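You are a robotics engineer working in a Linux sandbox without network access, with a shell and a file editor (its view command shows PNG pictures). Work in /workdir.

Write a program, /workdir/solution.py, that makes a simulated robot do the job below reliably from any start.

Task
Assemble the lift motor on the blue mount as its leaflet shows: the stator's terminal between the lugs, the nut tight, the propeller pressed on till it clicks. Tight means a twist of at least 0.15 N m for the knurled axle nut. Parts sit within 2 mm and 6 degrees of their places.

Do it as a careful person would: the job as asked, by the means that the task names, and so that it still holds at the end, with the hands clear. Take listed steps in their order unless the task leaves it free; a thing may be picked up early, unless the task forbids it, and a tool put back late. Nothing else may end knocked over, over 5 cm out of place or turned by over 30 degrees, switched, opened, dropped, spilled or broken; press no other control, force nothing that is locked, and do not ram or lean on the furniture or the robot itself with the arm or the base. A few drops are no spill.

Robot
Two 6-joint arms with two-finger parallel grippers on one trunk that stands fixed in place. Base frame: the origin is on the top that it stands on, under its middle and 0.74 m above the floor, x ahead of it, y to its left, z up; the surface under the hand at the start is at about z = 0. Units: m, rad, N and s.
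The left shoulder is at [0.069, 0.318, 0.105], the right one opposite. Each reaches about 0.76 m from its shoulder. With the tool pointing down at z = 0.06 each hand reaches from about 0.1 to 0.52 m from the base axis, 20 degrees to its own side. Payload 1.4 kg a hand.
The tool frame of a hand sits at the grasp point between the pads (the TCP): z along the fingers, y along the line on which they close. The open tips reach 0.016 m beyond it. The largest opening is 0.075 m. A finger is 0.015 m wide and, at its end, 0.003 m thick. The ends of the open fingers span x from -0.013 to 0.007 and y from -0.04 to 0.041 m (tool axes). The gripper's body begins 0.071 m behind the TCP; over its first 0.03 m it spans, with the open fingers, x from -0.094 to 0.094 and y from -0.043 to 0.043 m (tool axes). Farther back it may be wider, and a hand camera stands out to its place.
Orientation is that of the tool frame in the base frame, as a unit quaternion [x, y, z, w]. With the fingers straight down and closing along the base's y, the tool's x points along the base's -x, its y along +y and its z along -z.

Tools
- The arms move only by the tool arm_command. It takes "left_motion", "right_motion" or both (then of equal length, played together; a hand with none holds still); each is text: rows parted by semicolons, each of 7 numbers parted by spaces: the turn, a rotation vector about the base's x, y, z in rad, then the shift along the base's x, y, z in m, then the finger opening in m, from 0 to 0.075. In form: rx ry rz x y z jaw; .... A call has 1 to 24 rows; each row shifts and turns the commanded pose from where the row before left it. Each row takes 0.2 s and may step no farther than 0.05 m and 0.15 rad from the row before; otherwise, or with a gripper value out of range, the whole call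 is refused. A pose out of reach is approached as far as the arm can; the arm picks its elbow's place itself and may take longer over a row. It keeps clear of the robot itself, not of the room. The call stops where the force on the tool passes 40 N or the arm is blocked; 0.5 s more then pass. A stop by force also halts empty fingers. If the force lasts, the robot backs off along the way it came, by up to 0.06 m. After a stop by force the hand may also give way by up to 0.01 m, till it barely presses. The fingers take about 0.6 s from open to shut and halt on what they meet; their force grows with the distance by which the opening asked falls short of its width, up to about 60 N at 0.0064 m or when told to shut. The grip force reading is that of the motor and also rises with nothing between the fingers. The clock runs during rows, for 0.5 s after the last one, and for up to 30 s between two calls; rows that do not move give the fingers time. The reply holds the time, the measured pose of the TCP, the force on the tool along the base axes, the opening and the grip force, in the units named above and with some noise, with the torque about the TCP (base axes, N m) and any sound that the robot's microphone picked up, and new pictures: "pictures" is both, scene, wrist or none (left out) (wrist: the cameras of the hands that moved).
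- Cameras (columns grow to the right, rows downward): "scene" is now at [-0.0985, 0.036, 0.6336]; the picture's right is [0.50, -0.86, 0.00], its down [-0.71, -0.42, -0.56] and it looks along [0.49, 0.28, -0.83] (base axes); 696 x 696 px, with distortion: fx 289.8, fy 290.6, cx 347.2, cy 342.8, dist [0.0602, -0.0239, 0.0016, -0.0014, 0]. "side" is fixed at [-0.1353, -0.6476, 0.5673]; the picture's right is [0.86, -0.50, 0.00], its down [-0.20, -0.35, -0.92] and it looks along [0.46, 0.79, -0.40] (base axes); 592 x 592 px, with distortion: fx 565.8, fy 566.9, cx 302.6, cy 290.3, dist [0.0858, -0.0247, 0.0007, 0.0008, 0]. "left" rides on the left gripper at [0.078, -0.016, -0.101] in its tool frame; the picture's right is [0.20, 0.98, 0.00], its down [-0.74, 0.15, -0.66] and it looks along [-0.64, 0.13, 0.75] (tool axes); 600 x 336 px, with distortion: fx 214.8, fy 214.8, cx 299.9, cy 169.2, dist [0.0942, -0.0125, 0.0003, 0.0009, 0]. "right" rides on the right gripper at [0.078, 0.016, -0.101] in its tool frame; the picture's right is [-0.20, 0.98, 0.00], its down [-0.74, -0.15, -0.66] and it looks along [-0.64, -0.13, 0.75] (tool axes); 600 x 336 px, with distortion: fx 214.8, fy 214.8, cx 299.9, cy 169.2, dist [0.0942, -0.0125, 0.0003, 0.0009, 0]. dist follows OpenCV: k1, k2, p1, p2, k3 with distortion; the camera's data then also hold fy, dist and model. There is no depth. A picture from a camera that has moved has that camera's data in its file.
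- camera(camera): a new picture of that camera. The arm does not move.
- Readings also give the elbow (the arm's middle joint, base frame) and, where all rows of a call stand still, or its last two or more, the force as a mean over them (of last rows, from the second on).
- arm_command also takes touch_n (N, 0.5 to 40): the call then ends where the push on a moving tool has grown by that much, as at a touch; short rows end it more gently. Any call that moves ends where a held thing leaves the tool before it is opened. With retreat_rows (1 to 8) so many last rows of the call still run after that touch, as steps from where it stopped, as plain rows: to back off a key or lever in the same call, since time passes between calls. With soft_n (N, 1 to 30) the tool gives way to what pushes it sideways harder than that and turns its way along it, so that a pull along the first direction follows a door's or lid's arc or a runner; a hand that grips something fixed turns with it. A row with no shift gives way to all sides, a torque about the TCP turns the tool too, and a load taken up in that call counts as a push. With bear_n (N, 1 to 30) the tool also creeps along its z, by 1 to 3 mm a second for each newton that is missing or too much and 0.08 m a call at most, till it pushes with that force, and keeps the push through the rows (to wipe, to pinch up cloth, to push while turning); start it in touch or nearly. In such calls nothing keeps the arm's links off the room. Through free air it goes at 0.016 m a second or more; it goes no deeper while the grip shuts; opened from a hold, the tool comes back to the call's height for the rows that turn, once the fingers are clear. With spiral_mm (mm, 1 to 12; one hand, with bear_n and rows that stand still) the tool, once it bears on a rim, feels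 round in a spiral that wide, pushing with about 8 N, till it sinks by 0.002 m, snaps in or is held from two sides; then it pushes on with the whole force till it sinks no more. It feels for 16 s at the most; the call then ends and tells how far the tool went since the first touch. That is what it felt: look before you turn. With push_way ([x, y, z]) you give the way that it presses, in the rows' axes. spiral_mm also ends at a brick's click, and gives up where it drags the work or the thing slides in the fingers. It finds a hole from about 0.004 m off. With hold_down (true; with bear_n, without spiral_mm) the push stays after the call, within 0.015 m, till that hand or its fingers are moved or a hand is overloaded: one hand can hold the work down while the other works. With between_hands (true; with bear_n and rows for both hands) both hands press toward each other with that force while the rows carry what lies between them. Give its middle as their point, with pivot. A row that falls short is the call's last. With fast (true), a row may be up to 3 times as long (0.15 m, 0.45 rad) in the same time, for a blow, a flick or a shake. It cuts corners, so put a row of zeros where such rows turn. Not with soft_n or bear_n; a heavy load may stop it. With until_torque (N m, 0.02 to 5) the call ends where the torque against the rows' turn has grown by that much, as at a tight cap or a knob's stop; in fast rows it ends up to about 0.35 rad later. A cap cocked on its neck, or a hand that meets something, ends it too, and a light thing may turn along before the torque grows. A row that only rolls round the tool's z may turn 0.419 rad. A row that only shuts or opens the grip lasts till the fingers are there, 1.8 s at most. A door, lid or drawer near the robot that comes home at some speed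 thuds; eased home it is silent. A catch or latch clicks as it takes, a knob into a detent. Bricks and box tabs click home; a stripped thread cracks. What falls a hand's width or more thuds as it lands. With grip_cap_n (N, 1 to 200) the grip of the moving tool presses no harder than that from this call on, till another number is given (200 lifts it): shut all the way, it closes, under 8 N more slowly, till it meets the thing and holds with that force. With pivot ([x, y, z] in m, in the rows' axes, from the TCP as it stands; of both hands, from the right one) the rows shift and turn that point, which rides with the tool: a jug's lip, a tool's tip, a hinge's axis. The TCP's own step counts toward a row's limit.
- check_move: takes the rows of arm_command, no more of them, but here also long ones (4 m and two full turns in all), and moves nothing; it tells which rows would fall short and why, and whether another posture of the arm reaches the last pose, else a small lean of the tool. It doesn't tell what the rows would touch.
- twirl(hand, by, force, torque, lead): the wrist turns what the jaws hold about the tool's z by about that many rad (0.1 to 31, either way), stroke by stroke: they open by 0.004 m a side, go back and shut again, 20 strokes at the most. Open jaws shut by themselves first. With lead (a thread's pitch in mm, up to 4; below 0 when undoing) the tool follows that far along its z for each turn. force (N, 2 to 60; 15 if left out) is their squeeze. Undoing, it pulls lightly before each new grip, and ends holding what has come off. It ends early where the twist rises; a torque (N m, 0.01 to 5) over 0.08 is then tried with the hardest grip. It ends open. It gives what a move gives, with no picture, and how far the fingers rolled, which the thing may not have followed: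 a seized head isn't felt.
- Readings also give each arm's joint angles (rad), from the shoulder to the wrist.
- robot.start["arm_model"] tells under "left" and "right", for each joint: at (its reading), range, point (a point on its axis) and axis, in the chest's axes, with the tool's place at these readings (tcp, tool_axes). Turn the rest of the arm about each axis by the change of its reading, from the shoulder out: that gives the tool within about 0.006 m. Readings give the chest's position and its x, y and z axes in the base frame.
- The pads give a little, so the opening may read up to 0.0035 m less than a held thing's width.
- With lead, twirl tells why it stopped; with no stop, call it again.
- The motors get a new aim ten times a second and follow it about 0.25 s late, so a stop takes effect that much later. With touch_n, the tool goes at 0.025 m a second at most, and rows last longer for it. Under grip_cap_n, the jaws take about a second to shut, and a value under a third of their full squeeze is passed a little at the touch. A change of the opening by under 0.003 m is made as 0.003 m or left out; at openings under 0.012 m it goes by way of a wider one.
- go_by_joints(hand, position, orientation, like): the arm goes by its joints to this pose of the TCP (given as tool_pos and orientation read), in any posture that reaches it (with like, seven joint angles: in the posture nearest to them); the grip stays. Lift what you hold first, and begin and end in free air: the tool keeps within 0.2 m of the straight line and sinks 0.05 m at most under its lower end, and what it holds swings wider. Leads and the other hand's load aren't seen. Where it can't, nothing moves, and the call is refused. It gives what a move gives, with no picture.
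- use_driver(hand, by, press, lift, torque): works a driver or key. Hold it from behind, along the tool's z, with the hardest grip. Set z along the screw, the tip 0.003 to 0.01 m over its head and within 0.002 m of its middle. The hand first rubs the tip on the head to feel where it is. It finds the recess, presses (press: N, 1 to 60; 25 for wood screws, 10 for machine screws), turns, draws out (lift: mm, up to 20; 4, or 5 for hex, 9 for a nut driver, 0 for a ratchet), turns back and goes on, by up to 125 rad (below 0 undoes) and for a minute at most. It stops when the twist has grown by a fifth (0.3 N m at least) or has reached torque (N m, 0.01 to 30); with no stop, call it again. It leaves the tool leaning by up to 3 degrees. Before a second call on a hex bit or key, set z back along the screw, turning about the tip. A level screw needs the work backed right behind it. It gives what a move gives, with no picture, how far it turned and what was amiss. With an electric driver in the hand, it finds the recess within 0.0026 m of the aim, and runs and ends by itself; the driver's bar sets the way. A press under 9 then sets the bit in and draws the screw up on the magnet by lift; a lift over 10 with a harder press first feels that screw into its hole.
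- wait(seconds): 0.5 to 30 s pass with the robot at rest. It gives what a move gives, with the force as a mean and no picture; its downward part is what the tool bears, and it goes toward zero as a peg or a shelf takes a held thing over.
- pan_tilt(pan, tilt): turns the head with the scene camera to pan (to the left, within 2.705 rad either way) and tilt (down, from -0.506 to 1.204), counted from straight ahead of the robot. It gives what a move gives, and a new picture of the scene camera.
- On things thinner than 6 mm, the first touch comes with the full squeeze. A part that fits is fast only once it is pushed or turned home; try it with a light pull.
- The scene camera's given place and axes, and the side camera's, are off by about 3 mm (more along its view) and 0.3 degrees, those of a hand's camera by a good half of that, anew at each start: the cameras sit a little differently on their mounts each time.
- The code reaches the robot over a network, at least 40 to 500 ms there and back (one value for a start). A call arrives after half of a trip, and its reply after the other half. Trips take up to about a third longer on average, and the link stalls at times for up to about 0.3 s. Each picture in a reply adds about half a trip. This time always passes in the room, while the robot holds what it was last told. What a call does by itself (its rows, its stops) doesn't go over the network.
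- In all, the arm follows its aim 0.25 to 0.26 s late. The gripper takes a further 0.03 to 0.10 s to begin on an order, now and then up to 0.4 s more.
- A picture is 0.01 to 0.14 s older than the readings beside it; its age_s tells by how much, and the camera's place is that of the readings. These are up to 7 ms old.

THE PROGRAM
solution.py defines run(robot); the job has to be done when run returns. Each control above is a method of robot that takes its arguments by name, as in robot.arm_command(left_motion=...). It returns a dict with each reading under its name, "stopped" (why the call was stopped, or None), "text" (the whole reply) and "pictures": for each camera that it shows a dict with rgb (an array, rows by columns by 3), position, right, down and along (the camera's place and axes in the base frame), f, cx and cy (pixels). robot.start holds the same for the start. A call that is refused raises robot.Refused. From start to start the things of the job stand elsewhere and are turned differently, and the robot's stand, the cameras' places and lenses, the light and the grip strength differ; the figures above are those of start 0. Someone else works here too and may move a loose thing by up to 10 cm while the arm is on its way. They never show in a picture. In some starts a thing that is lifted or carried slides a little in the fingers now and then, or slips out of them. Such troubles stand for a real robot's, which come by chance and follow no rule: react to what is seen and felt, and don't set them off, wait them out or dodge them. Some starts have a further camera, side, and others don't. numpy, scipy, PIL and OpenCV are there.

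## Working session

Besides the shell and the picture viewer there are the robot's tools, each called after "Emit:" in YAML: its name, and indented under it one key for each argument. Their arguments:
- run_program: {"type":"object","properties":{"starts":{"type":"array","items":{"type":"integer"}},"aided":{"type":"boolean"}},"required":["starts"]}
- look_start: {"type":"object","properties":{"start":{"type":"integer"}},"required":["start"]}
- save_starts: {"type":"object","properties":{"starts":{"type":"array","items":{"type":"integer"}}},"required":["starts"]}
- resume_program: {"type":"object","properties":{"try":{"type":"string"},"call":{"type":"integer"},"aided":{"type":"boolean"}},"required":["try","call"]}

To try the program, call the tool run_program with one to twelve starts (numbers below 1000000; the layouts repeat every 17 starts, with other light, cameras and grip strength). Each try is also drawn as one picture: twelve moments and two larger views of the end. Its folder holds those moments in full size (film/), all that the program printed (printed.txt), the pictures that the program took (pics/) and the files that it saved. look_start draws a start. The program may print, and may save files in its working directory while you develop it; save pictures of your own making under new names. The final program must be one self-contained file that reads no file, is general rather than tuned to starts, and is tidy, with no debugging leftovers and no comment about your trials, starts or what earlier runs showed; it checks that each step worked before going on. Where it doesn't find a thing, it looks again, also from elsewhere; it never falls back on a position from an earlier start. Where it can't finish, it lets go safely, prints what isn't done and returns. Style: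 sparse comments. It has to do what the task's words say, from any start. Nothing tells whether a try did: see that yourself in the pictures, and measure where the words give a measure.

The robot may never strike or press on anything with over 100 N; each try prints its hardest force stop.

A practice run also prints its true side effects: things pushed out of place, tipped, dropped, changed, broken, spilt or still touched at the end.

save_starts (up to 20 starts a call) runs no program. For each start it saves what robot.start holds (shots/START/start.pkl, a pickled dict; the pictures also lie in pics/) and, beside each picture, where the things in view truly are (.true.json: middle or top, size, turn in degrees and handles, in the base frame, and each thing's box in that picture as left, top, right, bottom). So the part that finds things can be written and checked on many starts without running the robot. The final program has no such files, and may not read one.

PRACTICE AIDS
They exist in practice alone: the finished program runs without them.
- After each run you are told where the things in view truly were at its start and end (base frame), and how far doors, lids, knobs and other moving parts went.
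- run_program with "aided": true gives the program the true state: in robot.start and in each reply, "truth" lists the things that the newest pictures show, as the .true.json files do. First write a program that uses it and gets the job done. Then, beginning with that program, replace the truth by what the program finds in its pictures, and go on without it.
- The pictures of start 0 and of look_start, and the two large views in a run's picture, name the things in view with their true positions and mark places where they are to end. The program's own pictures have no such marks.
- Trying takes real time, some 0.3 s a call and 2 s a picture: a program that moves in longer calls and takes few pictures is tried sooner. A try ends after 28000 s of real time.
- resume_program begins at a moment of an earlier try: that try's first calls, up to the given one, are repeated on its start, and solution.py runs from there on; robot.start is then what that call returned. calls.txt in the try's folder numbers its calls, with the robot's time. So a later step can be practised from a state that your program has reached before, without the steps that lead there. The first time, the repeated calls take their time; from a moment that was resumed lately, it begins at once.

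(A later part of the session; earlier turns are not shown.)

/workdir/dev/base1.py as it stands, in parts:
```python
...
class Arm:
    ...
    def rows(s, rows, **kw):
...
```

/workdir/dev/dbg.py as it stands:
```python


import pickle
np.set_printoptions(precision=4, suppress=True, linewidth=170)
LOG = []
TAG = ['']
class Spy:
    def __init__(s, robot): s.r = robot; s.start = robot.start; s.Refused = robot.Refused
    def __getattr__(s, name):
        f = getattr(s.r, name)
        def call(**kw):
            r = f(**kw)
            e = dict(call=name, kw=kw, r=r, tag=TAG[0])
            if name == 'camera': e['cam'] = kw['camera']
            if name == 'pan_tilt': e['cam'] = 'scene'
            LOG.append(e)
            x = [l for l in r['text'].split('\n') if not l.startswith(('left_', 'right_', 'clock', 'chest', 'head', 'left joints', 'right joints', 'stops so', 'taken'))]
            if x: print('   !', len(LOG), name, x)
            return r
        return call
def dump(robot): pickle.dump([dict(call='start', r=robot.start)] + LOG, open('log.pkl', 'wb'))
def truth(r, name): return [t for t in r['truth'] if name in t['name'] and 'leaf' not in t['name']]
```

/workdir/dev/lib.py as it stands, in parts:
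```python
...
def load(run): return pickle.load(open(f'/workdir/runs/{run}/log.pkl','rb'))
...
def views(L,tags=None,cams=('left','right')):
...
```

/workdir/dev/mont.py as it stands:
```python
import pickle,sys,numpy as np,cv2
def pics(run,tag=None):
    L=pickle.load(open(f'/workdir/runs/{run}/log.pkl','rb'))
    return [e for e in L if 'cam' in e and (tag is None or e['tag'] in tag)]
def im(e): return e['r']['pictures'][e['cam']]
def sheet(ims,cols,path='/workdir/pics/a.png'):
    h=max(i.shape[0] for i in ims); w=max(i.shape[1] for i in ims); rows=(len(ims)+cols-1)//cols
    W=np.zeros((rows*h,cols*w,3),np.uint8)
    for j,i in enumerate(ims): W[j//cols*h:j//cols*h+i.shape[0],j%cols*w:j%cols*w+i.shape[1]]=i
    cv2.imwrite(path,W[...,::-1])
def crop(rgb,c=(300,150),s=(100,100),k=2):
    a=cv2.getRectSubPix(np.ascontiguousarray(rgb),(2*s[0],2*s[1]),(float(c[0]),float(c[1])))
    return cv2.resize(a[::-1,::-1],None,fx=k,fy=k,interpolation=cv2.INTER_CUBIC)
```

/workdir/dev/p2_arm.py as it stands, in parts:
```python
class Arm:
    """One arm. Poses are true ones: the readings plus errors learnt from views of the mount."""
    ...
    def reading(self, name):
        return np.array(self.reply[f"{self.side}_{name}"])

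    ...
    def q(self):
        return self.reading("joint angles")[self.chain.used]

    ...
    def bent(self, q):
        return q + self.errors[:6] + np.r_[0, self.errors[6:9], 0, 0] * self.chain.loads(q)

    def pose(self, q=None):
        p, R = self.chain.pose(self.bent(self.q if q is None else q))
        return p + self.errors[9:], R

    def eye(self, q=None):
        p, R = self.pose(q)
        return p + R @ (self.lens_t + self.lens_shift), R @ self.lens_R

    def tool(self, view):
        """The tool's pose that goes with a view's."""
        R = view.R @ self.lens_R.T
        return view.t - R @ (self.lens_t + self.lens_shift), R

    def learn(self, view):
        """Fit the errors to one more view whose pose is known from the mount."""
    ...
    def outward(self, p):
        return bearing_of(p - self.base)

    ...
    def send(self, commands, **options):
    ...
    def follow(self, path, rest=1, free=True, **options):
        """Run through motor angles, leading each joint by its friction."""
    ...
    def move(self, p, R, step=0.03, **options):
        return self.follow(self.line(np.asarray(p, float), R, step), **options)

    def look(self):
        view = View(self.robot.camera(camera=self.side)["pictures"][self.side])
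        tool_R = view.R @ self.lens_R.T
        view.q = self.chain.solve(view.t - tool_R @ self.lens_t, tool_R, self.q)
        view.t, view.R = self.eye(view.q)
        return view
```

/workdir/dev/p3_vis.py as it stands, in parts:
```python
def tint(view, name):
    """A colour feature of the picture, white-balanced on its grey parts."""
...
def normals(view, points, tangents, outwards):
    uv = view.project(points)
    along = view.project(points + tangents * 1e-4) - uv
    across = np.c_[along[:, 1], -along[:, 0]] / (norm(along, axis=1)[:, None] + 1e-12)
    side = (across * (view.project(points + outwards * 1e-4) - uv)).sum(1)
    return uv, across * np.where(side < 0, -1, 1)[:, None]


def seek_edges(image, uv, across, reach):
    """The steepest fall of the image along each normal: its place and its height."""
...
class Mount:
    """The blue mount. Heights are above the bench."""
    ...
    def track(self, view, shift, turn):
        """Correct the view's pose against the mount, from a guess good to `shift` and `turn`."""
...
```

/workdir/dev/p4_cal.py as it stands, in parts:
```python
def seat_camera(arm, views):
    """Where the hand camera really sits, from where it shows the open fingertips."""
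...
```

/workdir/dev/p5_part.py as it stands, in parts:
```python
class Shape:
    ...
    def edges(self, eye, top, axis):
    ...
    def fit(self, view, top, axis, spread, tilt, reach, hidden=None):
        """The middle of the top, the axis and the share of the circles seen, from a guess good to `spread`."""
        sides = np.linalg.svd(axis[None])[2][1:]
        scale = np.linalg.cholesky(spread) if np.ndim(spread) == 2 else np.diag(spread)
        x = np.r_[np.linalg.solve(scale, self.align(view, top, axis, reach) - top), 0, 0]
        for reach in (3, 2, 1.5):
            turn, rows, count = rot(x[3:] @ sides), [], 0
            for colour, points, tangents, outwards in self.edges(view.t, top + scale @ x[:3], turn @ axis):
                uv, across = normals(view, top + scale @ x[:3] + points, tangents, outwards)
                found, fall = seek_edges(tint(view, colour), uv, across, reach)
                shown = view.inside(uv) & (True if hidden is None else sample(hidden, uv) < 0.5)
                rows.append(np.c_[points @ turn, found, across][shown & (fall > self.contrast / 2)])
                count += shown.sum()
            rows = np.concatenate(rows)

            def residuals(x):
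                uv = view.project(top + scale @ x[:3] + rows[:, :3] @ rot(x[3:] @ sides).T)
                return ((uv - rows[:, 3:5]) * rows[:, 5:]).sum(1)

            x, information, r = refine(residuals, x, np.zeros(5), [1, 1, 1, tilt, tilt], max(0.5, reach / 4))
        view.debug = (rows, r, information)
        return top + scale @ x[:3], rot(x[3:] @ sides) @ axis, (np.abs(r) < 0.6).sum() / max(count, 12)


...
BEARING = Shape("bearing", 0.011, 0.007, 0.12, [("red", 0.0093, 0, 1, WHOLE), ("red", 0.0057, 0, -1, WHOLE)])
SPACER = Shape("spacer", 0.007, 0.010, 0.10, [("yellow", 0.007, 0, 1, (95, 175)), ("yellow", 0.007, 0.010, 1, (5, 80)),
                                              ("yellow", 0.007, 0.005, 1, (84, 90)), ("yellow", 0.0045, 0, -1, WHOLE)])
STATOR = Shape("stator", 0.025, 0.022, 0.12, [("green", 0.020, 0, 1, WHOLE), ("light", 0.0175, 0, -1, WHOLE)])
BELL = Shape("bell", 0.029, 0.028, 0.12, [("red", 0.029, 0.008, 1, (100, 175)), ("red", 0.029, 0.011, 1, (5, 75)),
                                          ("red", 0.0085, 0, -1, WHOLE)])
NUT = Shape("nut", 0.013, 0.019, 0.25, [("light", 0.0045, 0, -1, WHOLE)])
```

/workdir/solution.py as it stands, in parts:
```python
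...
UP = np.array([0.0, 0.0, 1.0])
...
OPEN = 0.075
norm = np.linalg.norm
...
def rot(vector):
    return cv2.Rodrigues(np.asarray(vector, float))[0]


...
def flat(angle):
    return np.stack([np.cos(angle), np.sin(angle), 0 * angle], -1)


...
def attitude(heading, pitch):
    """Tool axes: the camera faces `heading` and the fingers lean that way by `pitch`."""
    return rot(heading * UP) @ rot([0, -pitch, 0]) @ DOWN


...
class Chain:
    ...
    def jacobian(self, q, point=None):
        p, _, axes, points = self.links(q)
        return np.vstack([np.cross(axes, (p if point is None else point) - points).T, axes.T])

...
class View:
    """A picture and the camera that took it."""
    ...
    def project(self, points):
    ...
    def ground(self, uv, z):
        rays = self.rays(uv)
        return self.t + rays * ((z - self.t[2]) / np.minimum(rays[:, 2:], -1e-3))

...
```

View /workdir/pics/a.png

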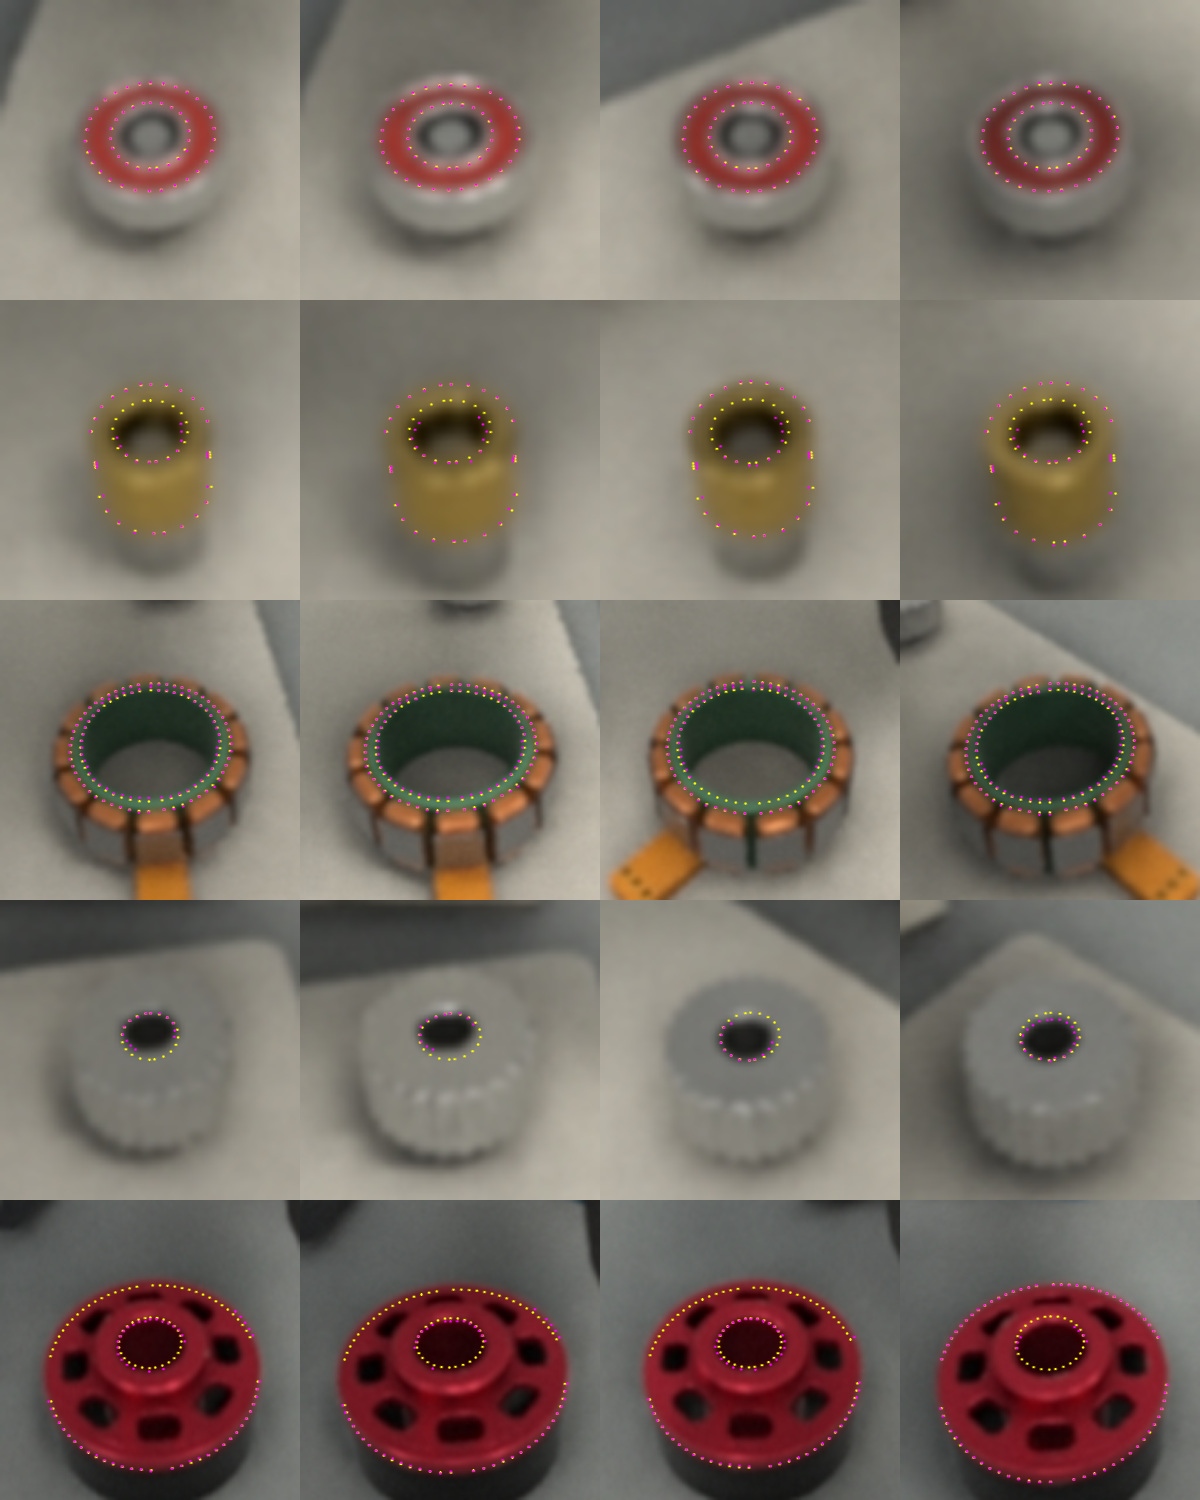

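```bash
cd /workdir/dev; python - <<'E'
s=open('p2_arm.py').read()
s=s.replace('''    def look(self):''','''    def nudge(self, point, shift, joints=(1, 3, 4), **options):
        """Shift a point of the tool a little, with few joints: the wrist's are the finest."""
        joints, step = list(joints), np.zeros(6)
        J = self.chain.jacobian(self.bent(self.q), point - self.errors[9:])
        step[joints] = np.linalg.lstsq(J[:3, joints], shift, rcond=None)[0]
        return self.follow([self.q + step], rest=2, **options)

    def grip(self, opening, **options):
        self.jaw = float(np.clip(opening, 0, OPEN))
        self.send([self.command] * 2, **options)

    def look(self):''')
open('p2_arm.py','w').write(s)
E
cat > e5.py <<'E'
def mount_xy(robot):
    v=View(robot.start['pictures']['scene']); hsv=cv2.cvtColor(v.rgb,cv2.COLOR_RGB2HSV)
    m=((hsv[...,0]>90)&(hsv[...,0]<110)&(hsv[...,1]>150)&(hsv[...,2]>70)).astype(np.uint8)
    n,lab,st,c=cv2.connectedComponentsWithStats(cv2.morphologyEx(m,cv2.MORPH_CLOSE,np.ones((5,5))))
    for k in range(1,n):
        if st[k,4]>150:
            y,x=np.nonzero(lab==k); P=v.ground(np.c_[x,y],0.006); r=cv2.minAreaRect((P[:,:2]*1000).astype(np.float32))
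            if 0.1<P[:,0].mean()<0.6 and min(r[1])>80: return np.r_[np.array(r[0])/1000,0]
mm=lambda v:(np.asarray(v)*1000).round(1)
def calibrate(A,m):
    a=A.outward(m.centre); V=[]
    for roll,pitch in ((0,0.05),(1.2,0.1),(-1.2,0.1),(0,0.3)):
        TAG[0]='mount'; A.move(m.centre+[0,0,0.12]+flat(a+roll)*0.015,attitude(a+roll,pitch),rest=2); V.append(A.look())
    seat_camera(A,V)
    for v in V:
        v.t,v.R=A.eye(v.q); n=len(A.sightings)
        if m.track(v,0.015 if n<1 else 0.005,0.08 if n<1 else 0.02): A.learn(v)
    print('cal',mm(A.errors),mm(A.lens_shift))
def tr(A,name,near):
    T=truth(LOG[-1]['r'],name)
    if not T: return None
    t=min(T,key=lambda t:norm(np.array(t['centre'])-near)); return t['centre'],t['foot_top_z'],t['tilt'],t['yaw']
def pick(A,S,name,top,pitch,below,heading=None):
    h=A.outward(top) if heading is None else heading; R=attitude(h,pitch)
    tipoff=R@np.array([0.001,0,0.016-0.004])
    def tcp(top): return top-UP*(S.height+below-0.004)-tipoff
    TAG[0]=name+'_hover'; A.jaw=min(2*S.radius+0.024,OPEN)
    p0,R0=A.pose(); A.move([*p0[:2],0.125],R0); A.move([*tcp(top)[:2],0.115],R); A.move(tcp(top)+UP*(S.height+below+0.012),R,rest=2)
    v=A.look(); top,ax,share=S.fit(v,top,UP,[0.01,0.01,0.002],0.01,15); print('hover',mm(top),share,tr(A,name,top))
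    A.move(tcp(top),R,step=0.01,rest=2); TAG[0]=name+'_at'
    for i in range(4):
        v=A.look(); top,ax,share=S.fit(v,top,UP,[0.003,0.003,0.001],0.01,6); p,_=A.tool(v); e=tcp(top)-p
        print(' at',mm(top),round(share,2),mm(e))
        if norm(e[:2])<0.001 and abs(e[2])<0.0015: break
        A.nudge(p,e)
    p,Rt=A.pose(); held=Rt.T@(top-p); hax=Rt.T@UP
    A.grip(0); print('grip',A.gap,A.reading('grip_force'),mm(A.pose()[0]-p)); TAG[0]=name+'_grip'
    held,hax=inhand(A,S,A.look(),held,hax); print(tr(A,name,top))
    p,Rt=A.pose(); A.move(p+UP*0.025,Rt,step=0.008,rest=1); TAG[0]=name+'_lift'
    held,hax=inhand(A,S,A.look(),held,hax); print(tr(A,name,top))
    return held,hax
def inhand(A,S,v,held,hax):
    p,R=A.tool(v); top,ax,share=S.fit(v,p+R@held,R@hax,[0.01]*3,0.1,6); h2,a2=R.T@(top-p),R.T@ax
    top,ax,share=S.fit(v,p+R@held,R@hax,R@np.diag([0.002,0.002,0.0007])**2@R.T,0.02,6); h1,a1=R.T@(top-p),R.T@ax
    print('  inhand was',mm(held),mm(hax[:2]),'now',mm(h1),mm(a1[:2]),'free',mm(h2),mm(a2[:2]),round(share,2))
    return h1,a1
def level(h,hax):
    R=attitude(h,0); a=R@hax; w=np.cross(a,UP); return rot(w/max(norm(w),1e-9)*np.arcsin(norm(w)))@R
def insert(A,S,name,m,held,hax,seat,heading=None,miss=np.zeros(3)):
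    h=A.outward(m.centre) if heading is None else heading; R=level(h,hax); foot=held-hax*S.height
    tip=m.centre+UP*m.TIP
    p0,R0=A.pose(); TAG[0]=name+'_carry'; A.move([*p0[:2],(tip+UP*0.02-R@foot)[2]],R0); A.move(tip+UP*0.018-R@foot,R); TAG[0]=name+'_over'
    A.move(tip+UP*0.006-R@foot,R,rest=2)
    for i in range(6):
        v=A.look(); ok=m.track(v,0.004,0.015); held,hax=inhand(A,S,v,held,hax); foot=held-hax*S.height
        p,Rt=A.tool(v); e=tip+UP*0.004+miss-(p+Rt@foot); print(' over',ok,v.support,mm(e),'axis',mm((Rt@hax)[:2]),'model',mm(p-A.pose()[0]),tr(A,name,tip))
        if norm(e[:2])<0.0004 and abs(e[2])<0.002: break
        if abs(e[2])<0.002: A.nudge(p+Rt@foot,e*[1,1,0],(3,4))
        else: A.nudge(p+Rt@foot,e)
    TAG[0]=name+'_enter'; off=p-A.pose()[0]
    def where():
        p,Rt=A.pose(); return p+off+Rt@foot
    goal=A.q.copy(); J=A.chain.jacobian(A.q); 
    for k in range(4):
        goal[1]+=-0.004/J[2,1]; A.follow([goal.copy()],free=False); print('  enter',mm(where()-tip),A.reading('ft_force'),mm(A.q-goal))
    v=A.look(); ok=m.track(v,0.004,0.015); held,hax=inhand(A,S,v,held,hax); foot=held-hax*S.height
    p,Rt=A.tool(v); e=p+Rt@foot-tip; print(' in',ok,v.support,mm(e),mm((Rt@hax)[:2]),tr(A,name,tip)); off=p-A.pose()[0]
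    if e[2]>-0.002: return False
    TAG[0]=name+'_down'
    R=level(h,hax); A.move(m.centre+UP*(seat+0.004)-R@foot-off,R,step=0.006,free=False,rest=2); print('  down',mm(where()-m.centre),A.reading('ft_force'))
    v=A.look(); ok=m.track(v,0.004,0.015); held,hax=inhand(A,S,v,held,hax); foot=held-hax*S.height
    p,Rt=A.tool(v); print(' down',ok,v.support,mm(p+Rt@foot-m.centre),mm((Rt@hax)[:2]),tr(A,name,tip))
    A.grip(2*S.radius+0.012); TAG[0]=name+'_free'; v=A.look(); print(' released',tr(A,name,tip))
    p,Rt=A.pose(); A.move([*p[:2],0.11],Rt,step=0.015); v=A.look(); print(' released',tr(A,name,tip))
    return True
def run(robot):
  robot=Spy(robot)
  try:
    m=Mount(mount_xy(robot),0); print(m.centre)
    arms=[Arm(robot,'left'),Arm(robot,'right')]
    B=truth(robot.start,'ball'); c=np.array(B[0]['centre']); A=min(arms,key=lambda A:norm(c-A.base))
    calibrate(A,m)
    pitch=0.25 if norm(m.centre-A.base)>0.42 else 0.1
    for S,name,k,seat in ((BEARING,'ball',0,0.035),(SPACER,'spacer',0,0.042),(BEARING,'ball',1,0.052)):
        t=truth(robot.start,name)[k]; top=np.r_[t['centre'][:2],t['foot_top_z'][1]-0.002]
        held,hax=pick(A,S,name,top,pitch,0.002 if S is BEARING else 0.0)
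        if not insert(A,S,name,m,held,hax,seat): break
  finally: dump(robot)
E
cat > mk.sh <<'E'
#!/bin/sh
cd /workdir/dev; cat p[0-9]*.py dbg.py "$@" > ../solution.py; python -m py_compile ../solution.py; rm -rf ../__pycache__
E
chmod +x mk.sh; ./mk.sh e5.py
```

```text
(no output)
```

Emit:
run_program:
  starts: [8]
  aided: true

```text
start 8: the program ran to its end; ended at 83 s after 82 calls; force stops 0; side effects: lift spacer is still touched; picture: runs/007_start8/film.png
truly, at the start (base frame, m): ball bearing middle [0.301, -0.105, 0.022], turned 104.0 degrees; ball bearing middle [0.359, -0.091, 0.022], turned 104.0 degrees; brass bearing spacer middle [0.314, -0.159, 0.023], turned 104.0 degrees; copper-wound stator middle [0.394, -0.161, 0.019], turned -76.0 degrees; rotor bell middle [0.212, -0.003, 0.014], turned 10.0 degrees; knurled axle nut middle [0.492, -0.149, 0.018], turned 104.0 degrees; spinner propeller middle [0.319, 0.183, 0.02], turned 132.0 degrees; red motor arm middle [0.374, -0.37, 0.039], turned 90.0 degrees; white motor arm middle [0.43, -0.37, 0.039], turned 90.0 degrees; white motor arm middle [0.318, -0.37, 0.039], turned 90.0 degrees; arm board middle [0.397, -0.37, 0.009], turned -90.0 degrees; top plate middle [0.512, -0.37, 0.023], turned 0.0 degrees; red motor arm middle [0.262, -0.37, 0.039], turned 90.0 degrees; motor parts board middle [0.399, -0.127, 0.012], turned -76.0 degrees; lift motor leaflet middle [0.646, 0.05, 0.133], turned -90.0 degrees; quadcopter hub plate middle [0.375, -0.67, 0.024], turned -90.0 degrees
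truly, at the end (base frame, m): ball bearing middle [0.367, 0.05, 0.039], turned 116.0 degrees; ball bearing middle [0.359, -0.09, 0.022], turned 104.0 degrees; brass bearing spacer middle [0.372, 0.052, 0.074], turned 121.0 degrees; copper-wound stator middle [0.394, -0.161, 0.019], turned -76.0 degrees; rotor bell middle [0.212, -0.003, 0.014], turned 10.0 degrees; knurled axle nut middle [0.492, -0.149, 0.018], turned 104.0 degrees; spinner propeller middle [0.319, 0.183, 0.02], turned 132.0 degrees; motor parts board middle [0.399, -0.127, 0.012], turned -76.0 degrees; lift motor leaflet middle [0.646, 0.05, 0.133], turned -90.0 degrees; red motor arm middle [0.374, -0.37, 0.039], turned 90.0 degrees; white motor arm middle [0.318, -0.37, 0.039], turned 90.0 degrees; white motor arm middle [0.43, -0.37, 0.039], turned 90.0 degrees; red motor arm middle [0.262, -0.37, 0.039], turned 90.0 degrees; arm board middle [0.397, -0.37, 0.009], turned -90.0 degrees; top plate middle [0.512, -0.37, 0.023], turned 0.0 degrees
t [ 306.6 -154.5   25.4] 0.44 [1.  1.2 0.6]
 at [ 307.  -152.4   25.5] 0.4 [ 1.1  1.9 -0.3]
 at [ 306.6 -152.5   25.4] 0.4 [-0.5  0.6  0. ]
grip 0.0121 52.9 [-0.2 -0.  -0.5]
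  inhand was [0.2 0.8 6.1] [-241.9   20.5] now [0.2 1.6 6.1] [-243.3   21.6] free [-3.8  0.6 11.1] [-268.5   30.8] 0.31
([0.314, -0.158, 0.023], [0.018, 0.028], 1, 101.0)
  inhand was [0.2 1.6 6.1] [-243.3   21.6] now [-0.1  1.5  6.1] [-245.2   21.6] free [-2.1  0.9  9.1] [-276.7   30.1] 0.27
([0.317, -0.156, 0.052], [0.047, 0.058], 1, 101.0)
  inhand was [-0.1  1.5  6.1] [-245.2   21.6] now [-0.1  2.1  6.1] [-244.4   20. ] free [-2.2  1.2  9.3] [-241.3    1.4] 0.27
 over True 122 [ 1.9  1.3 -2.4] axis [-0.3  6. ] model [-2.5  0.6  0.6] ([0.37, 0.051, 0.077], [0.072, 0.082], 1, 121.0)
  inhand was [-0.1  2.1  6.1] [-244.4   20. ] now [0.1 1.9 6.2] [-245.    19.5] free [-3.2  0.9 10.5] [-246.1    3.4] 0.23
 over True 117 [1.  1.1 0.8] axis [-2.8  6. ] model [-1.7  0.2  1.9] ([0.371, 0.051, 0.074], [0.069, 0.079], 1, 121.0)
  inhand was [0.1 1.9 6.2] [-245.    19.5] now [-0.1  2.   6.2] [-244.4   18.4] free [-1.7  1.4  8.2] [-263.3    2.2] 0.23
 over True 118 [1.  0.9 0.7] axis [-2.3  4.5] model [-1.5 -0.   1.1] ([0.371, 0.051, 0.074], [0.069, 0.079], 1, 121.0)
  inhand was [-0.1  2.   6.2] [-244.4   18.4] now [-0.4  1.9  6.2] [-243.9   16.7] free [-1.8  1.2  8.6] [-266.8   17.4] 0.25
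 over True 119 [0.7 0.7 0.7] axis [-2.1  3.7] model [-1.3 -0.6  0.5] ([0.371, 0.051, 0.074], [0.069, 0.079], 1, 121.0)
  inhand was [-0.4  1.9  6.2] [-243.9   16.7] now [0.1 1.8 6.2] [-244.8   15.8] free [-3.   0.8 10.4] [-244.4  -12.4] 0.23
 over True 117 [-0.6 -0.4  0.6] axis [-4.1 -2.6] model [-1.9 -0.2  0.6] ([0.372, 0.052, 0.074], [0.069, 0.08], 1, 121.0)
  inhand was [0.1 1.8 6.2] [-244.8   15.8] now [0.  1.7 6.3] [-245.7   15.8] free [-4.1  0.6 11.7] [-238.9   -9.4] 0.27
 over True 120 [-0.7 -0.4  0.6] axis [-1.9 -1.5] model [-0.9 -0.6  1.1] ([0.372, 0.052, 0.074], [0.069, 0.08], 1, 121.0)
  enter [ 1.  -0.6  2.5] [-1.3 -1.3  1.7] [-2.  -6.9  0.   2.   0.   0. ]
  enter [0.6 0.4 2.5] [-3.7 -2.1  3.4] [  0.  -15.9   0.    0.    0.    0. ]
  enter [-0.2  0.9  2.6] [-4.1 -4.3  2.8] [  2.  -23.8  -2.    2.    0.    0. ]
  enter [ 1.6 -0.5  2.1] [0.2 0.2 9.9] [ -2.  -32.8   0.    0.    2.    0. ]
  inhand was [0.  1.7 6.3] [-245.7   15.8] now [-0.   1.9  6.3] [-247.    14.9] free [-2.4  1.   9.5] [-254.6   -6.3] 0.29
 in True 119 [0.3 0.4 3.2] [-0.9 -1.8] ([0.372, 0.052, 0.074], [0.069, 0.079], 1, 121.0)
```

```bash
cd /workdir; head -62 runs/007_start8/printed.txt; cat > /tmp/b.py <<'E'
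import sys; sys.path.insert(0,'/workdir/dev')
from lib import *
L=load('007_start8')
arms,V=views(L,['ball','spacer'])
print([(k,v.tag) for k,v in enumerate(V)])
sheet([crop(v.rgb,(310,150),(50,50),2.5) for v in V],6,'/workdir/pics/a.png')
E
python /tmp/b.py
```

```text
[0.3649 0.0537 0.    ]
cal [ -4.8 -20.    8.1  22.6 -17.5  12.4  -0.    0.3   1.4   3.4   6.8  -7.8] [-0.2  1.5 -0.4]
hover [ 296.9 -101.7   21. ] 1.0 ([0.301, -0.105, 0.022], [0.018, 0.025], 0, 104.0)
 at [ 296.1 -100.7   20.5] 0.79 [-1.   1.2 -1.3]
 at [296.7 -99.7  20.1] 0.94 [-0.1 -0.6 -0.7]
grip 0.0207 52.9 [-0.4 -0.3 -0. ]
  inhand was [0.8 0.2 7.2] [-248.7   11.8] now [ 0.6 -0.1  7.3] [-253.7   11.7] free [-1.4 -0.5 10.2] [-244.    12.4] 0.85
([0.3, -0.105, 0.022], [0.018, 0.025], 0, 104.0)
  inhand was [ 0.6 -0.1  7.3] [-253.7   11.7] now [ 0.5 -0.1  7.3] [-255.3   12.5] free [-0.7 -0.4  9.1] [-244.1   16.7] 0.81
([0.3, -0.105, 0.047], [0.044, 0.051], 0, 104.0)
  inhand was [ 0.5 -0.1  7.3] [-255.3   12.5] now [ 0.5 -0.2  7.4] [-257.3   13.1] free [-0.6 -0.4  9. ] [-248.3   12.9] 0.9
 over True 113 [ 0.9  3.1 -0.7] axis [ 2.  13.7] model [-1.7  0.3  0.2] ([0.367, 0.048, 0.077], [0.073, 0.081], 0, 115.0)
  inhand was [ 0.5 -0.2  7.4] [-257.3   13.1] now [ 0.4 -0.2  7.5] [-258.2   13.4] free [-0.5 -0.3  8.8] [-247.1   16.8] 0.92
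 over True 116 [-0.3  1.  -0.9] axis [-0.7  4.8] model [-1.3 -0.4  1.1] ([0.368, 0.05, 0.077], [0.074, 0.081], 0, 115.0)
  inhand was [ 0.4 -0.2  7.5] [-258.2   13.4] now [ 0.4 -0.2  7.5] [-258.2   13.8] free [-0.5 -0.3  8.8] [-247.    17.2] 0.92
 over True 112 [ 0.2  0.5 -1. ] axis [2.8 0.9] model [-1.1 -1.2  0.7] ([0.368, 0.05, 0.077], [0.074, 0.081], 0, 115.0)
  inhand was [ 0.4 -0.2  7.5] [-258.2   13.8] now [ 0.4 -0.2  7.6] [-257.7   15.3] free [-0.8 -0.4  9.2] [-242.6   18.8] 0.92
 over True 112 [ 0.7 -0.2 -1.1] axis [ 4.9 -1.1] model [-1.3 -0.8  0.8] ([0.367, 0.051, 0.078], [0.074, 0.081], 1, 115.0)
  inhand was [ 0.4 -0.2  7.6] [-257.7   15.3] now [ 0.3 -0.2  7.6] [-257.3   15.5] free [-0.9 -0.4  9.3] [-240.7   18.5] 0.96
 over True 115 [-0.2 -0.7 -1.1] axis [ 1.2 -3.9] model [-1.7 -0.5  0.8] ([0.368, 0.051, 0.078], [0.074, 0.081], 1, 115.0)
  inhand was [ 0.3 -0.2  7.6] [-257.3   15.5] now [ 0.3 -0.2  7.7] [-256.5   15.8] free [-0.6 -0.4  8.9] [-243.8   15.7] 0.94
 over True 114 [-0.4 -0.6 -1.2] axis [-0.5 -2.9] model [-1.6 -0.   0.9] ([0.368, 0.051, 0.078], [0.074, 0.081], 1, 115.0)
  enter [-0.3  0.2 -0.1] [-2.7 -2.5 -0.2] [ 0.   3.1  0.   2.  -2.   0. ]
  enter [-0.3 -0.3 -5. ] [-2.4 -2.3 -0.4] [0.  5.1 0.  2.  0.  0. ]
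  enter [ 0.   0.  -5.8] [-1.6 -3.   0.8] [ 0.  -1.8  0.   0.   0.   0. ]
  enter [ -0.8  -0.4 -15.5] [-4.2 -4.7 -1.4] [ 0.  11.2  0.   0.  -2.   0. ]
  inhand was [ 0.3 -0.2  7.7] [-256.5   15.8] now [ 0.3 -0.2  7.7] [-255.8   15.3] free [-0.6 -0.4  8.9] [-242.4   11.5] 0.77
 in True 109 [ -0.8  -1.1 -15.5] [28.6 29.2] ([0.367, 0.05, 0.057], [0.053, 0.061], 2, 115.0)
  down [-0.7 -0.1 38.6] [4.3 5.7 1.5]
  inhand was [ 0.3 -0.2  7.7] [-255.8   15.3] now [ 0.3 -0.2  7.8] [-257.5   14.6] free [-1.3 -0.6 10. ] [-245.5   12.7] 0.67
 down True 103 [-0.4 -0.5 37.9] [12.3  8. ] ([0.367, 0.05, 0.04], [0.037, 0.044], 1, 115.0)
 released ([0.367, 0.05, 0.039], [0.035, 0.042], 0, 116.0)
 released ([0.367, 0.05, 0.039], [0.035, 0.042], 0, 116.0)
hover [ 307.6 -155.8   25.6] 0.3125 ([0.314, -0.159, 0.023], [0.018, 0.028], 0, 104.0)
 at [ 307.1 -155.    25.5] 0.35 [ 1.5  2.6 -1.7]
 at [ 306.6 -154.5   25.4] 0.44 [1.  1.2 0.6]
 at [ 307.  -152.4   25.5] 0.4 [ 1.1  1.9 -0.3]
 at [ 306.6 -152.5   25.4] 0.4 [-0.5  0.6  0. ]
grip 0.0121 52.9 [-0.2 -0.  -0.5]
  inhand was [0.2 0.8 6.1] [-241.9   20.5] now [0.2 1.6 6.1] [-243.3   21.6] free [-3.8  0.6 11.1] [-268.5   30.8] 0.31
([0.314, -0.158, 0.023], [0.018, 0.028], 1, 101.0)
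  inhand was [0.2 1.6 6.1] [-243.3   21.6] now [-0.1  1.5  6.1] [-245.2   21.6] free [-2.1  0.9  9.1] [-276.7   30.1] 0.27
([0.317, -0.156, 0.052], [0.047, 0.058], 1, 101.0)
  inhand was [-0.1  1.5  6.1] [-245.2   21.6] now [-0.1  2.1  6.1] [-244.4   20. ] free [-2.2  1.2  9.3] [-241.3    1.4] 0.27
 over True 122 [ 1.9  1.3 -2.4] axis [-0.3  6. ] model [-2.5  0.6  0.6] ([0.37, 0.051, 0.077], [0.072, 0.082], 1, 121.0)
  inhand was [-0.1  2.1  6.1] [-244.4   20. ] now [0.1 1.9 6.2] [-245.    19.5] free [-3.2  0.9 10.5] [-246.1    3.4] 0.23
 over True 117 [1.  1.1 0.8] axis [-2.8  6. ] model [-1.7  0.2  1.9] ([0.371, 0.051, 0.074], [0.069, 0.079], 1, 121.0)
  inhand was [0.1 1.9 6.2] [-245.    19.5] now [-0.1  2.   6.2] [-244.4   18.4] free [-1.7  1.4  8.2] [-263.3    2.2] 0.23
 over True 118 [1.  0.9 0.7] axis [-2.3  4.5] model [-1.5 -0.   1.1] ([0.371, 0.051, 0.074], [0.069, 0.079], 1, 121.0)
  inhand was [-0.1  2.   6.2] [-244.4   18.4] now [-0.4  1.9  6.2] [-243.9   16.7] free [-1.8  1.2  8.6] [-266.8   17.4] 0.25
 over True 119 [0.7 0.7 0.7] axis [-2.1  3.7] model [-1.3 -0.6  0.5] ([0.371, 0.051, 0.074], [0.069, 0.079], 1, 121.0)
  inhand was [-0.4  1.9  6.2] [-243.9   16.7] now [0.1 1.8 6.2] [-244.8   15.8] free [-3.   0.8 10.4] [-244.4  -12.4] 0.23
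 over True 117 [-0.6 -0.4  0.6] axis [-4.1 -2.6] model [-1.9 -0.2  0.6] ([0.372, 0.052, 0.074], [0.069, 0.08], 1, 121.0)
  inhand was [0.1 1.8 6.2] [-244.8   15.8] now [0.  1.7 6.3] [-245.7   15.8] free [-4.1  0.6 11.7] [-238.9   -9.4] 0.27
 over True 120 [-0.7 -0.4  0.6] axis [-1.9 -1.5] model [-0.9 -0.6  1.1] ([0.372, 0.052, 0.074], [0.069, 0.08], 1, 121.0)
  enter [ 1.  -0.6  2.5] [-1.3 -1.3  1.7] [-2.  -6.9  0.   2.   0.   0. ]
  enter [0.6 0.4 2.5] [-3.7 -2.1  3.4] [  0.  -15.9   0.    0.    0.    0. ]
  enter [-0.2  0.9  2.6] [-4.1 -4.3  2.8] [  2.  -23.8  -2.    2.    0.    0. ]
  enter [ 1.6 -0.5  2.1] [0.2 0.2 9.9] [ -2.  -32.8   0.    0.    2.    0. ]
  inhand was [0.  1.7 6.3] [-245.7   15.8] now [-0.   1.9  6.3] [-247.    14.9] free [-2.4  1.   9.5] [-254.6   -6.3] 0.29
 in True 119 [0.3 0.4 3.2] [-0.9 -1.8] ([0.372, 0.052, 0.074], [0.069, 0.079], 1, 121.0)
[(0, 'ball_hover'), (1, 'ball_at'), (2, 'ball_at'), (3, 'ball_grip'), (4, 'ball_lift'), (5, 'ball_over'), (6, 'ball_over'), (7, 'ball_over'), (8, 'ball_over'), (9, 'ball_over'), (10, 'ball_over'), (11, 'ball_enter'), (12, 'ball_down'), (13, 'ball_free'), (14, 'ball_free'), (15, 'spacer_hover'), (16, 'spacer_at'), (17, 'spacer_at'), (18, 'spacer_at'), (19, 'spacer_at'), (20, 'spacer_grip'), (21, 'spacer_lift'), (22, 'spacer_over'), (23, 'spacer_over'), (24, 'spacer_over'), (25, 'spacer_over'), (26, 'spacer_over'), (27, 'spacer_over'), (28, 'spacer_enter')]
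```

View /workdir/pics/a.png

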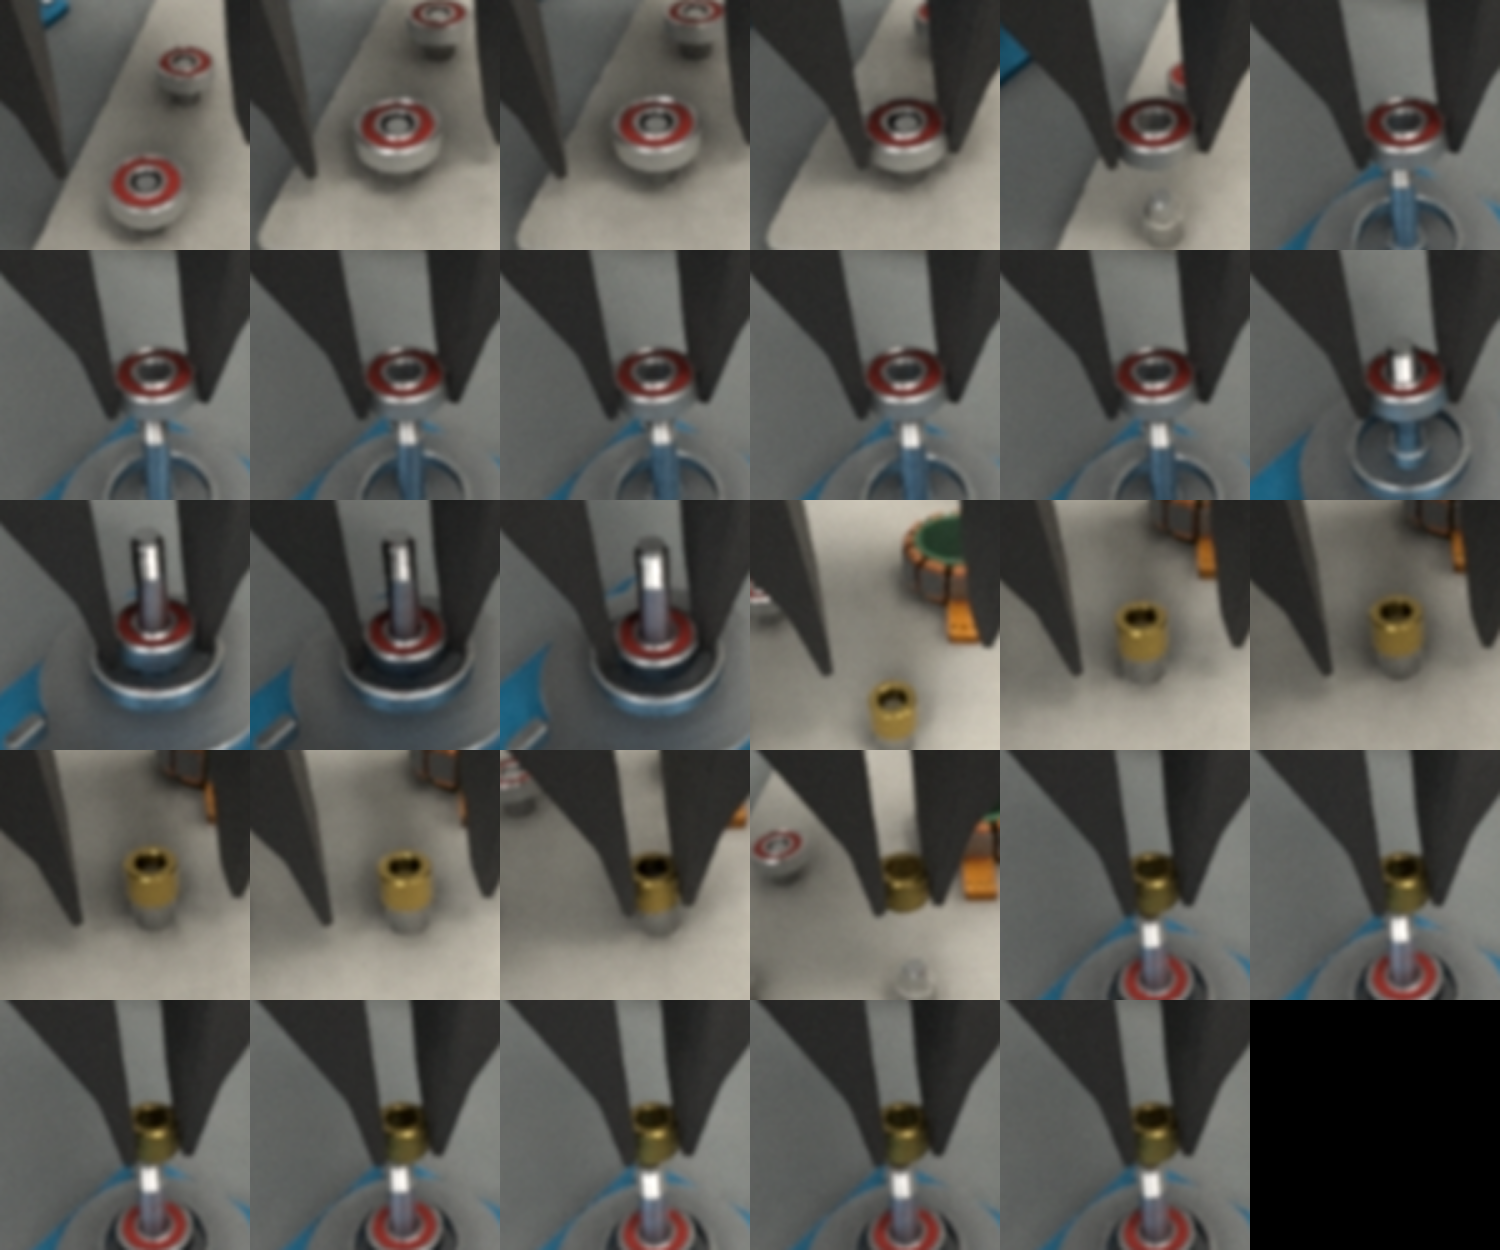

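```bash
cd /workdir/dev
python - <<'E'
s=open('p5_part.py').read()
s=s.replace("- top), 0, 0]","- top), 0, 0, 0]")
s=s.replace("rot(x[3:] @ sides)","rot(x[3:5] @ sides)")
s=s.replace("return ((uv - rows[:, 3:5]) * rows[:, 5:]).sum(1)","return ((uv - rows[:, 3:5]) * rows[:, 5:]).sum(1) + x[5]")
s=s.replace("np.zeros(5), [1, 1, 1, tilt, tilt], max(0.5, reach / 4))","np.zeros(6), [1, 1, 1, tilt, tilt, 0.2], reach / 2.5)")
s=s.replace("view.debug = (rows, r, information)","view.debug = (rows, r, information, x)")
open('p5_part.py','w').write(s)
E
cat > /tmp/c.py <<'E'
import sys; sys.path.insert(0,'/workdir/dev')
from lib import *
L=load('006_start8')
arms,V=views(L,['ball','spacer','stator','nut','bell'])
cal=pickle.load(open('/tmp/cal8.pkl','rb'))
for s,a in arms.items(): a.errors,a.lens_shift=cal[s]
SH=dict(ball=BEARING,spacer=SPACER,stator=STATOR,nut=NUT,bell=BELL)
def tune(S,obs,free):
    # obs: (view, top, axis); fits each circle's radius and depth
    for it in range(4):
        data=[]
        for v,top,ax in obs:
            for k,(colour,pts,tan,out) in enumerate(S.edges(v.t,top,ax)):
                uv,ac=normals(v,top+pts,tan,out); f,fall=seek_edges(tint(v,colour),uv,ac,2.5); g=fall>S.contrast/2
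                data.append((v,k,pts[g],(out*S.circles[k][3])[g],f[g],ac[g],ax))
        n=len(S.circles)
        def res(x):
            o=[]
            for j,(v,k,pts,way,f,ac,ax) in enumerate(data):
                i=j//n; top=obs[i][1]+np.r_[x[2*n+2*i:2*n+2*i+2],0]*1e-3
                o.append(((v.project(top+pts+way*x[k]*1e-3-ax*x[n+k]*1e-3)-f)*ac).sum(1))
            return np.r_[np.concatenate(o),x[n:2*n]*np.where(free,0.05,100),x[:n]*0.05]
        r=least_squares(res,np.zeros(2*n+2*len(obs)),loss='soft_l1',f_scale=0.4); x=r.x
        S.circles=[(c[0],c[1]+x[k]*1e-3,c[2]+x[n+k]*1e-3,c[3],c[4]) for k,c in enumerate(S.circles)]
        obs=[(v,t+np.r_[x[2*n+2*i:2*n+2*i+2],0]*1e-3,a) for i,(v,t,a) in enumerate(obs)]
    print(S.name,[(c[0],round(c[1]*1000,2),round(c[2]*1000,2)) for c in S.circles],r.fun.std().round(2),len(r.fun)); return obs
for name,S in SH.items():
    obs=[]
    for v in V:
        if v.tag!=name: continue
        v.t,v.R=arms[v.side].eye(v.q)
        th=[t for t in L[0]['r']['truth'] if v.tag in t['name']][0]; c=np.array(th['centre']); c[2]=th['foot_top_z'][1]-0.0023
        top,ax,sh=S.fit(v,c,UP,[0.01,0.01,0.0001],0.001,15); obs.append((v,top,UP))
    obs=tune(S,obs,{'ball':[0,1],'spacer':[0,1,0,1],'stator':[1,0],'nut':[0],'bell':[1,1,0]}[name])
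    print([((t-c)*1000).round(1) for v,t,a in obs])
E
python /tmp/c.py
```

```text
bearing [('red', np.float64(9.28), np.float64(0.0)), ('red', np.float64(5.83), np.float64(0.18))] 0.13 212
[array([-1.5,  1. ,  0. ]), array([-1.3,  1.2,  0. ]), array([-2.7,  1.6,  0. ]), array([-0.3,  0.3,  0. ])]
spacer [('yellow', np.float64(6.76), np.float64(-0.0)), ('yellow', np.float64(6.3), np.float64(10.28)), ('yellow', np.float64(6.51), np.float64(5.0)), ('yellow', np.float64(3.6), np.float64(1.12))] 0.21 192
[array([ 0.3,  0.2, -0. ]), array([ 0.5,  0.8, -0. ]), array([-1.6,  2.3, -0. ]), array([ 0.2,  0.7, -0. ])]
stator [('green', np.float64(20.14), np.float64(0.89)), ('light', np.float64(17.4), np.float64(-0.0))] 0.32 407
[array([ 7.6,  1.9, -0. ]), array([ 7.3,  3.4, -0. ]), array([6.1, 4.8, 0. ]), array([ 7.9,  2.6, -0. ])]
nut [('light', np.float64(3.85), np.float64(0.0))] 0.25 74
[array([ 0.2,  0.1, -0. ]), array([-1.3,  0.3, -0. ]), array([-2.3,  2.5, -0. ]), array([-0.8,  1.8, -0. ])]
bell [('red', np.float64(29.26), np.float64(4.98)), ('red', np.float64(29.14), np.float64(8.87)), ('red', np.float64(8.89), np.float64(-0.0))] 0.26 390
[array([ 0.3,  1.5, -0. ]), array([-0.7,  2.4, -0. ]), array([-3.4,  2.4, -0. ]), array([0.5, 1. , 0. ])]
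```

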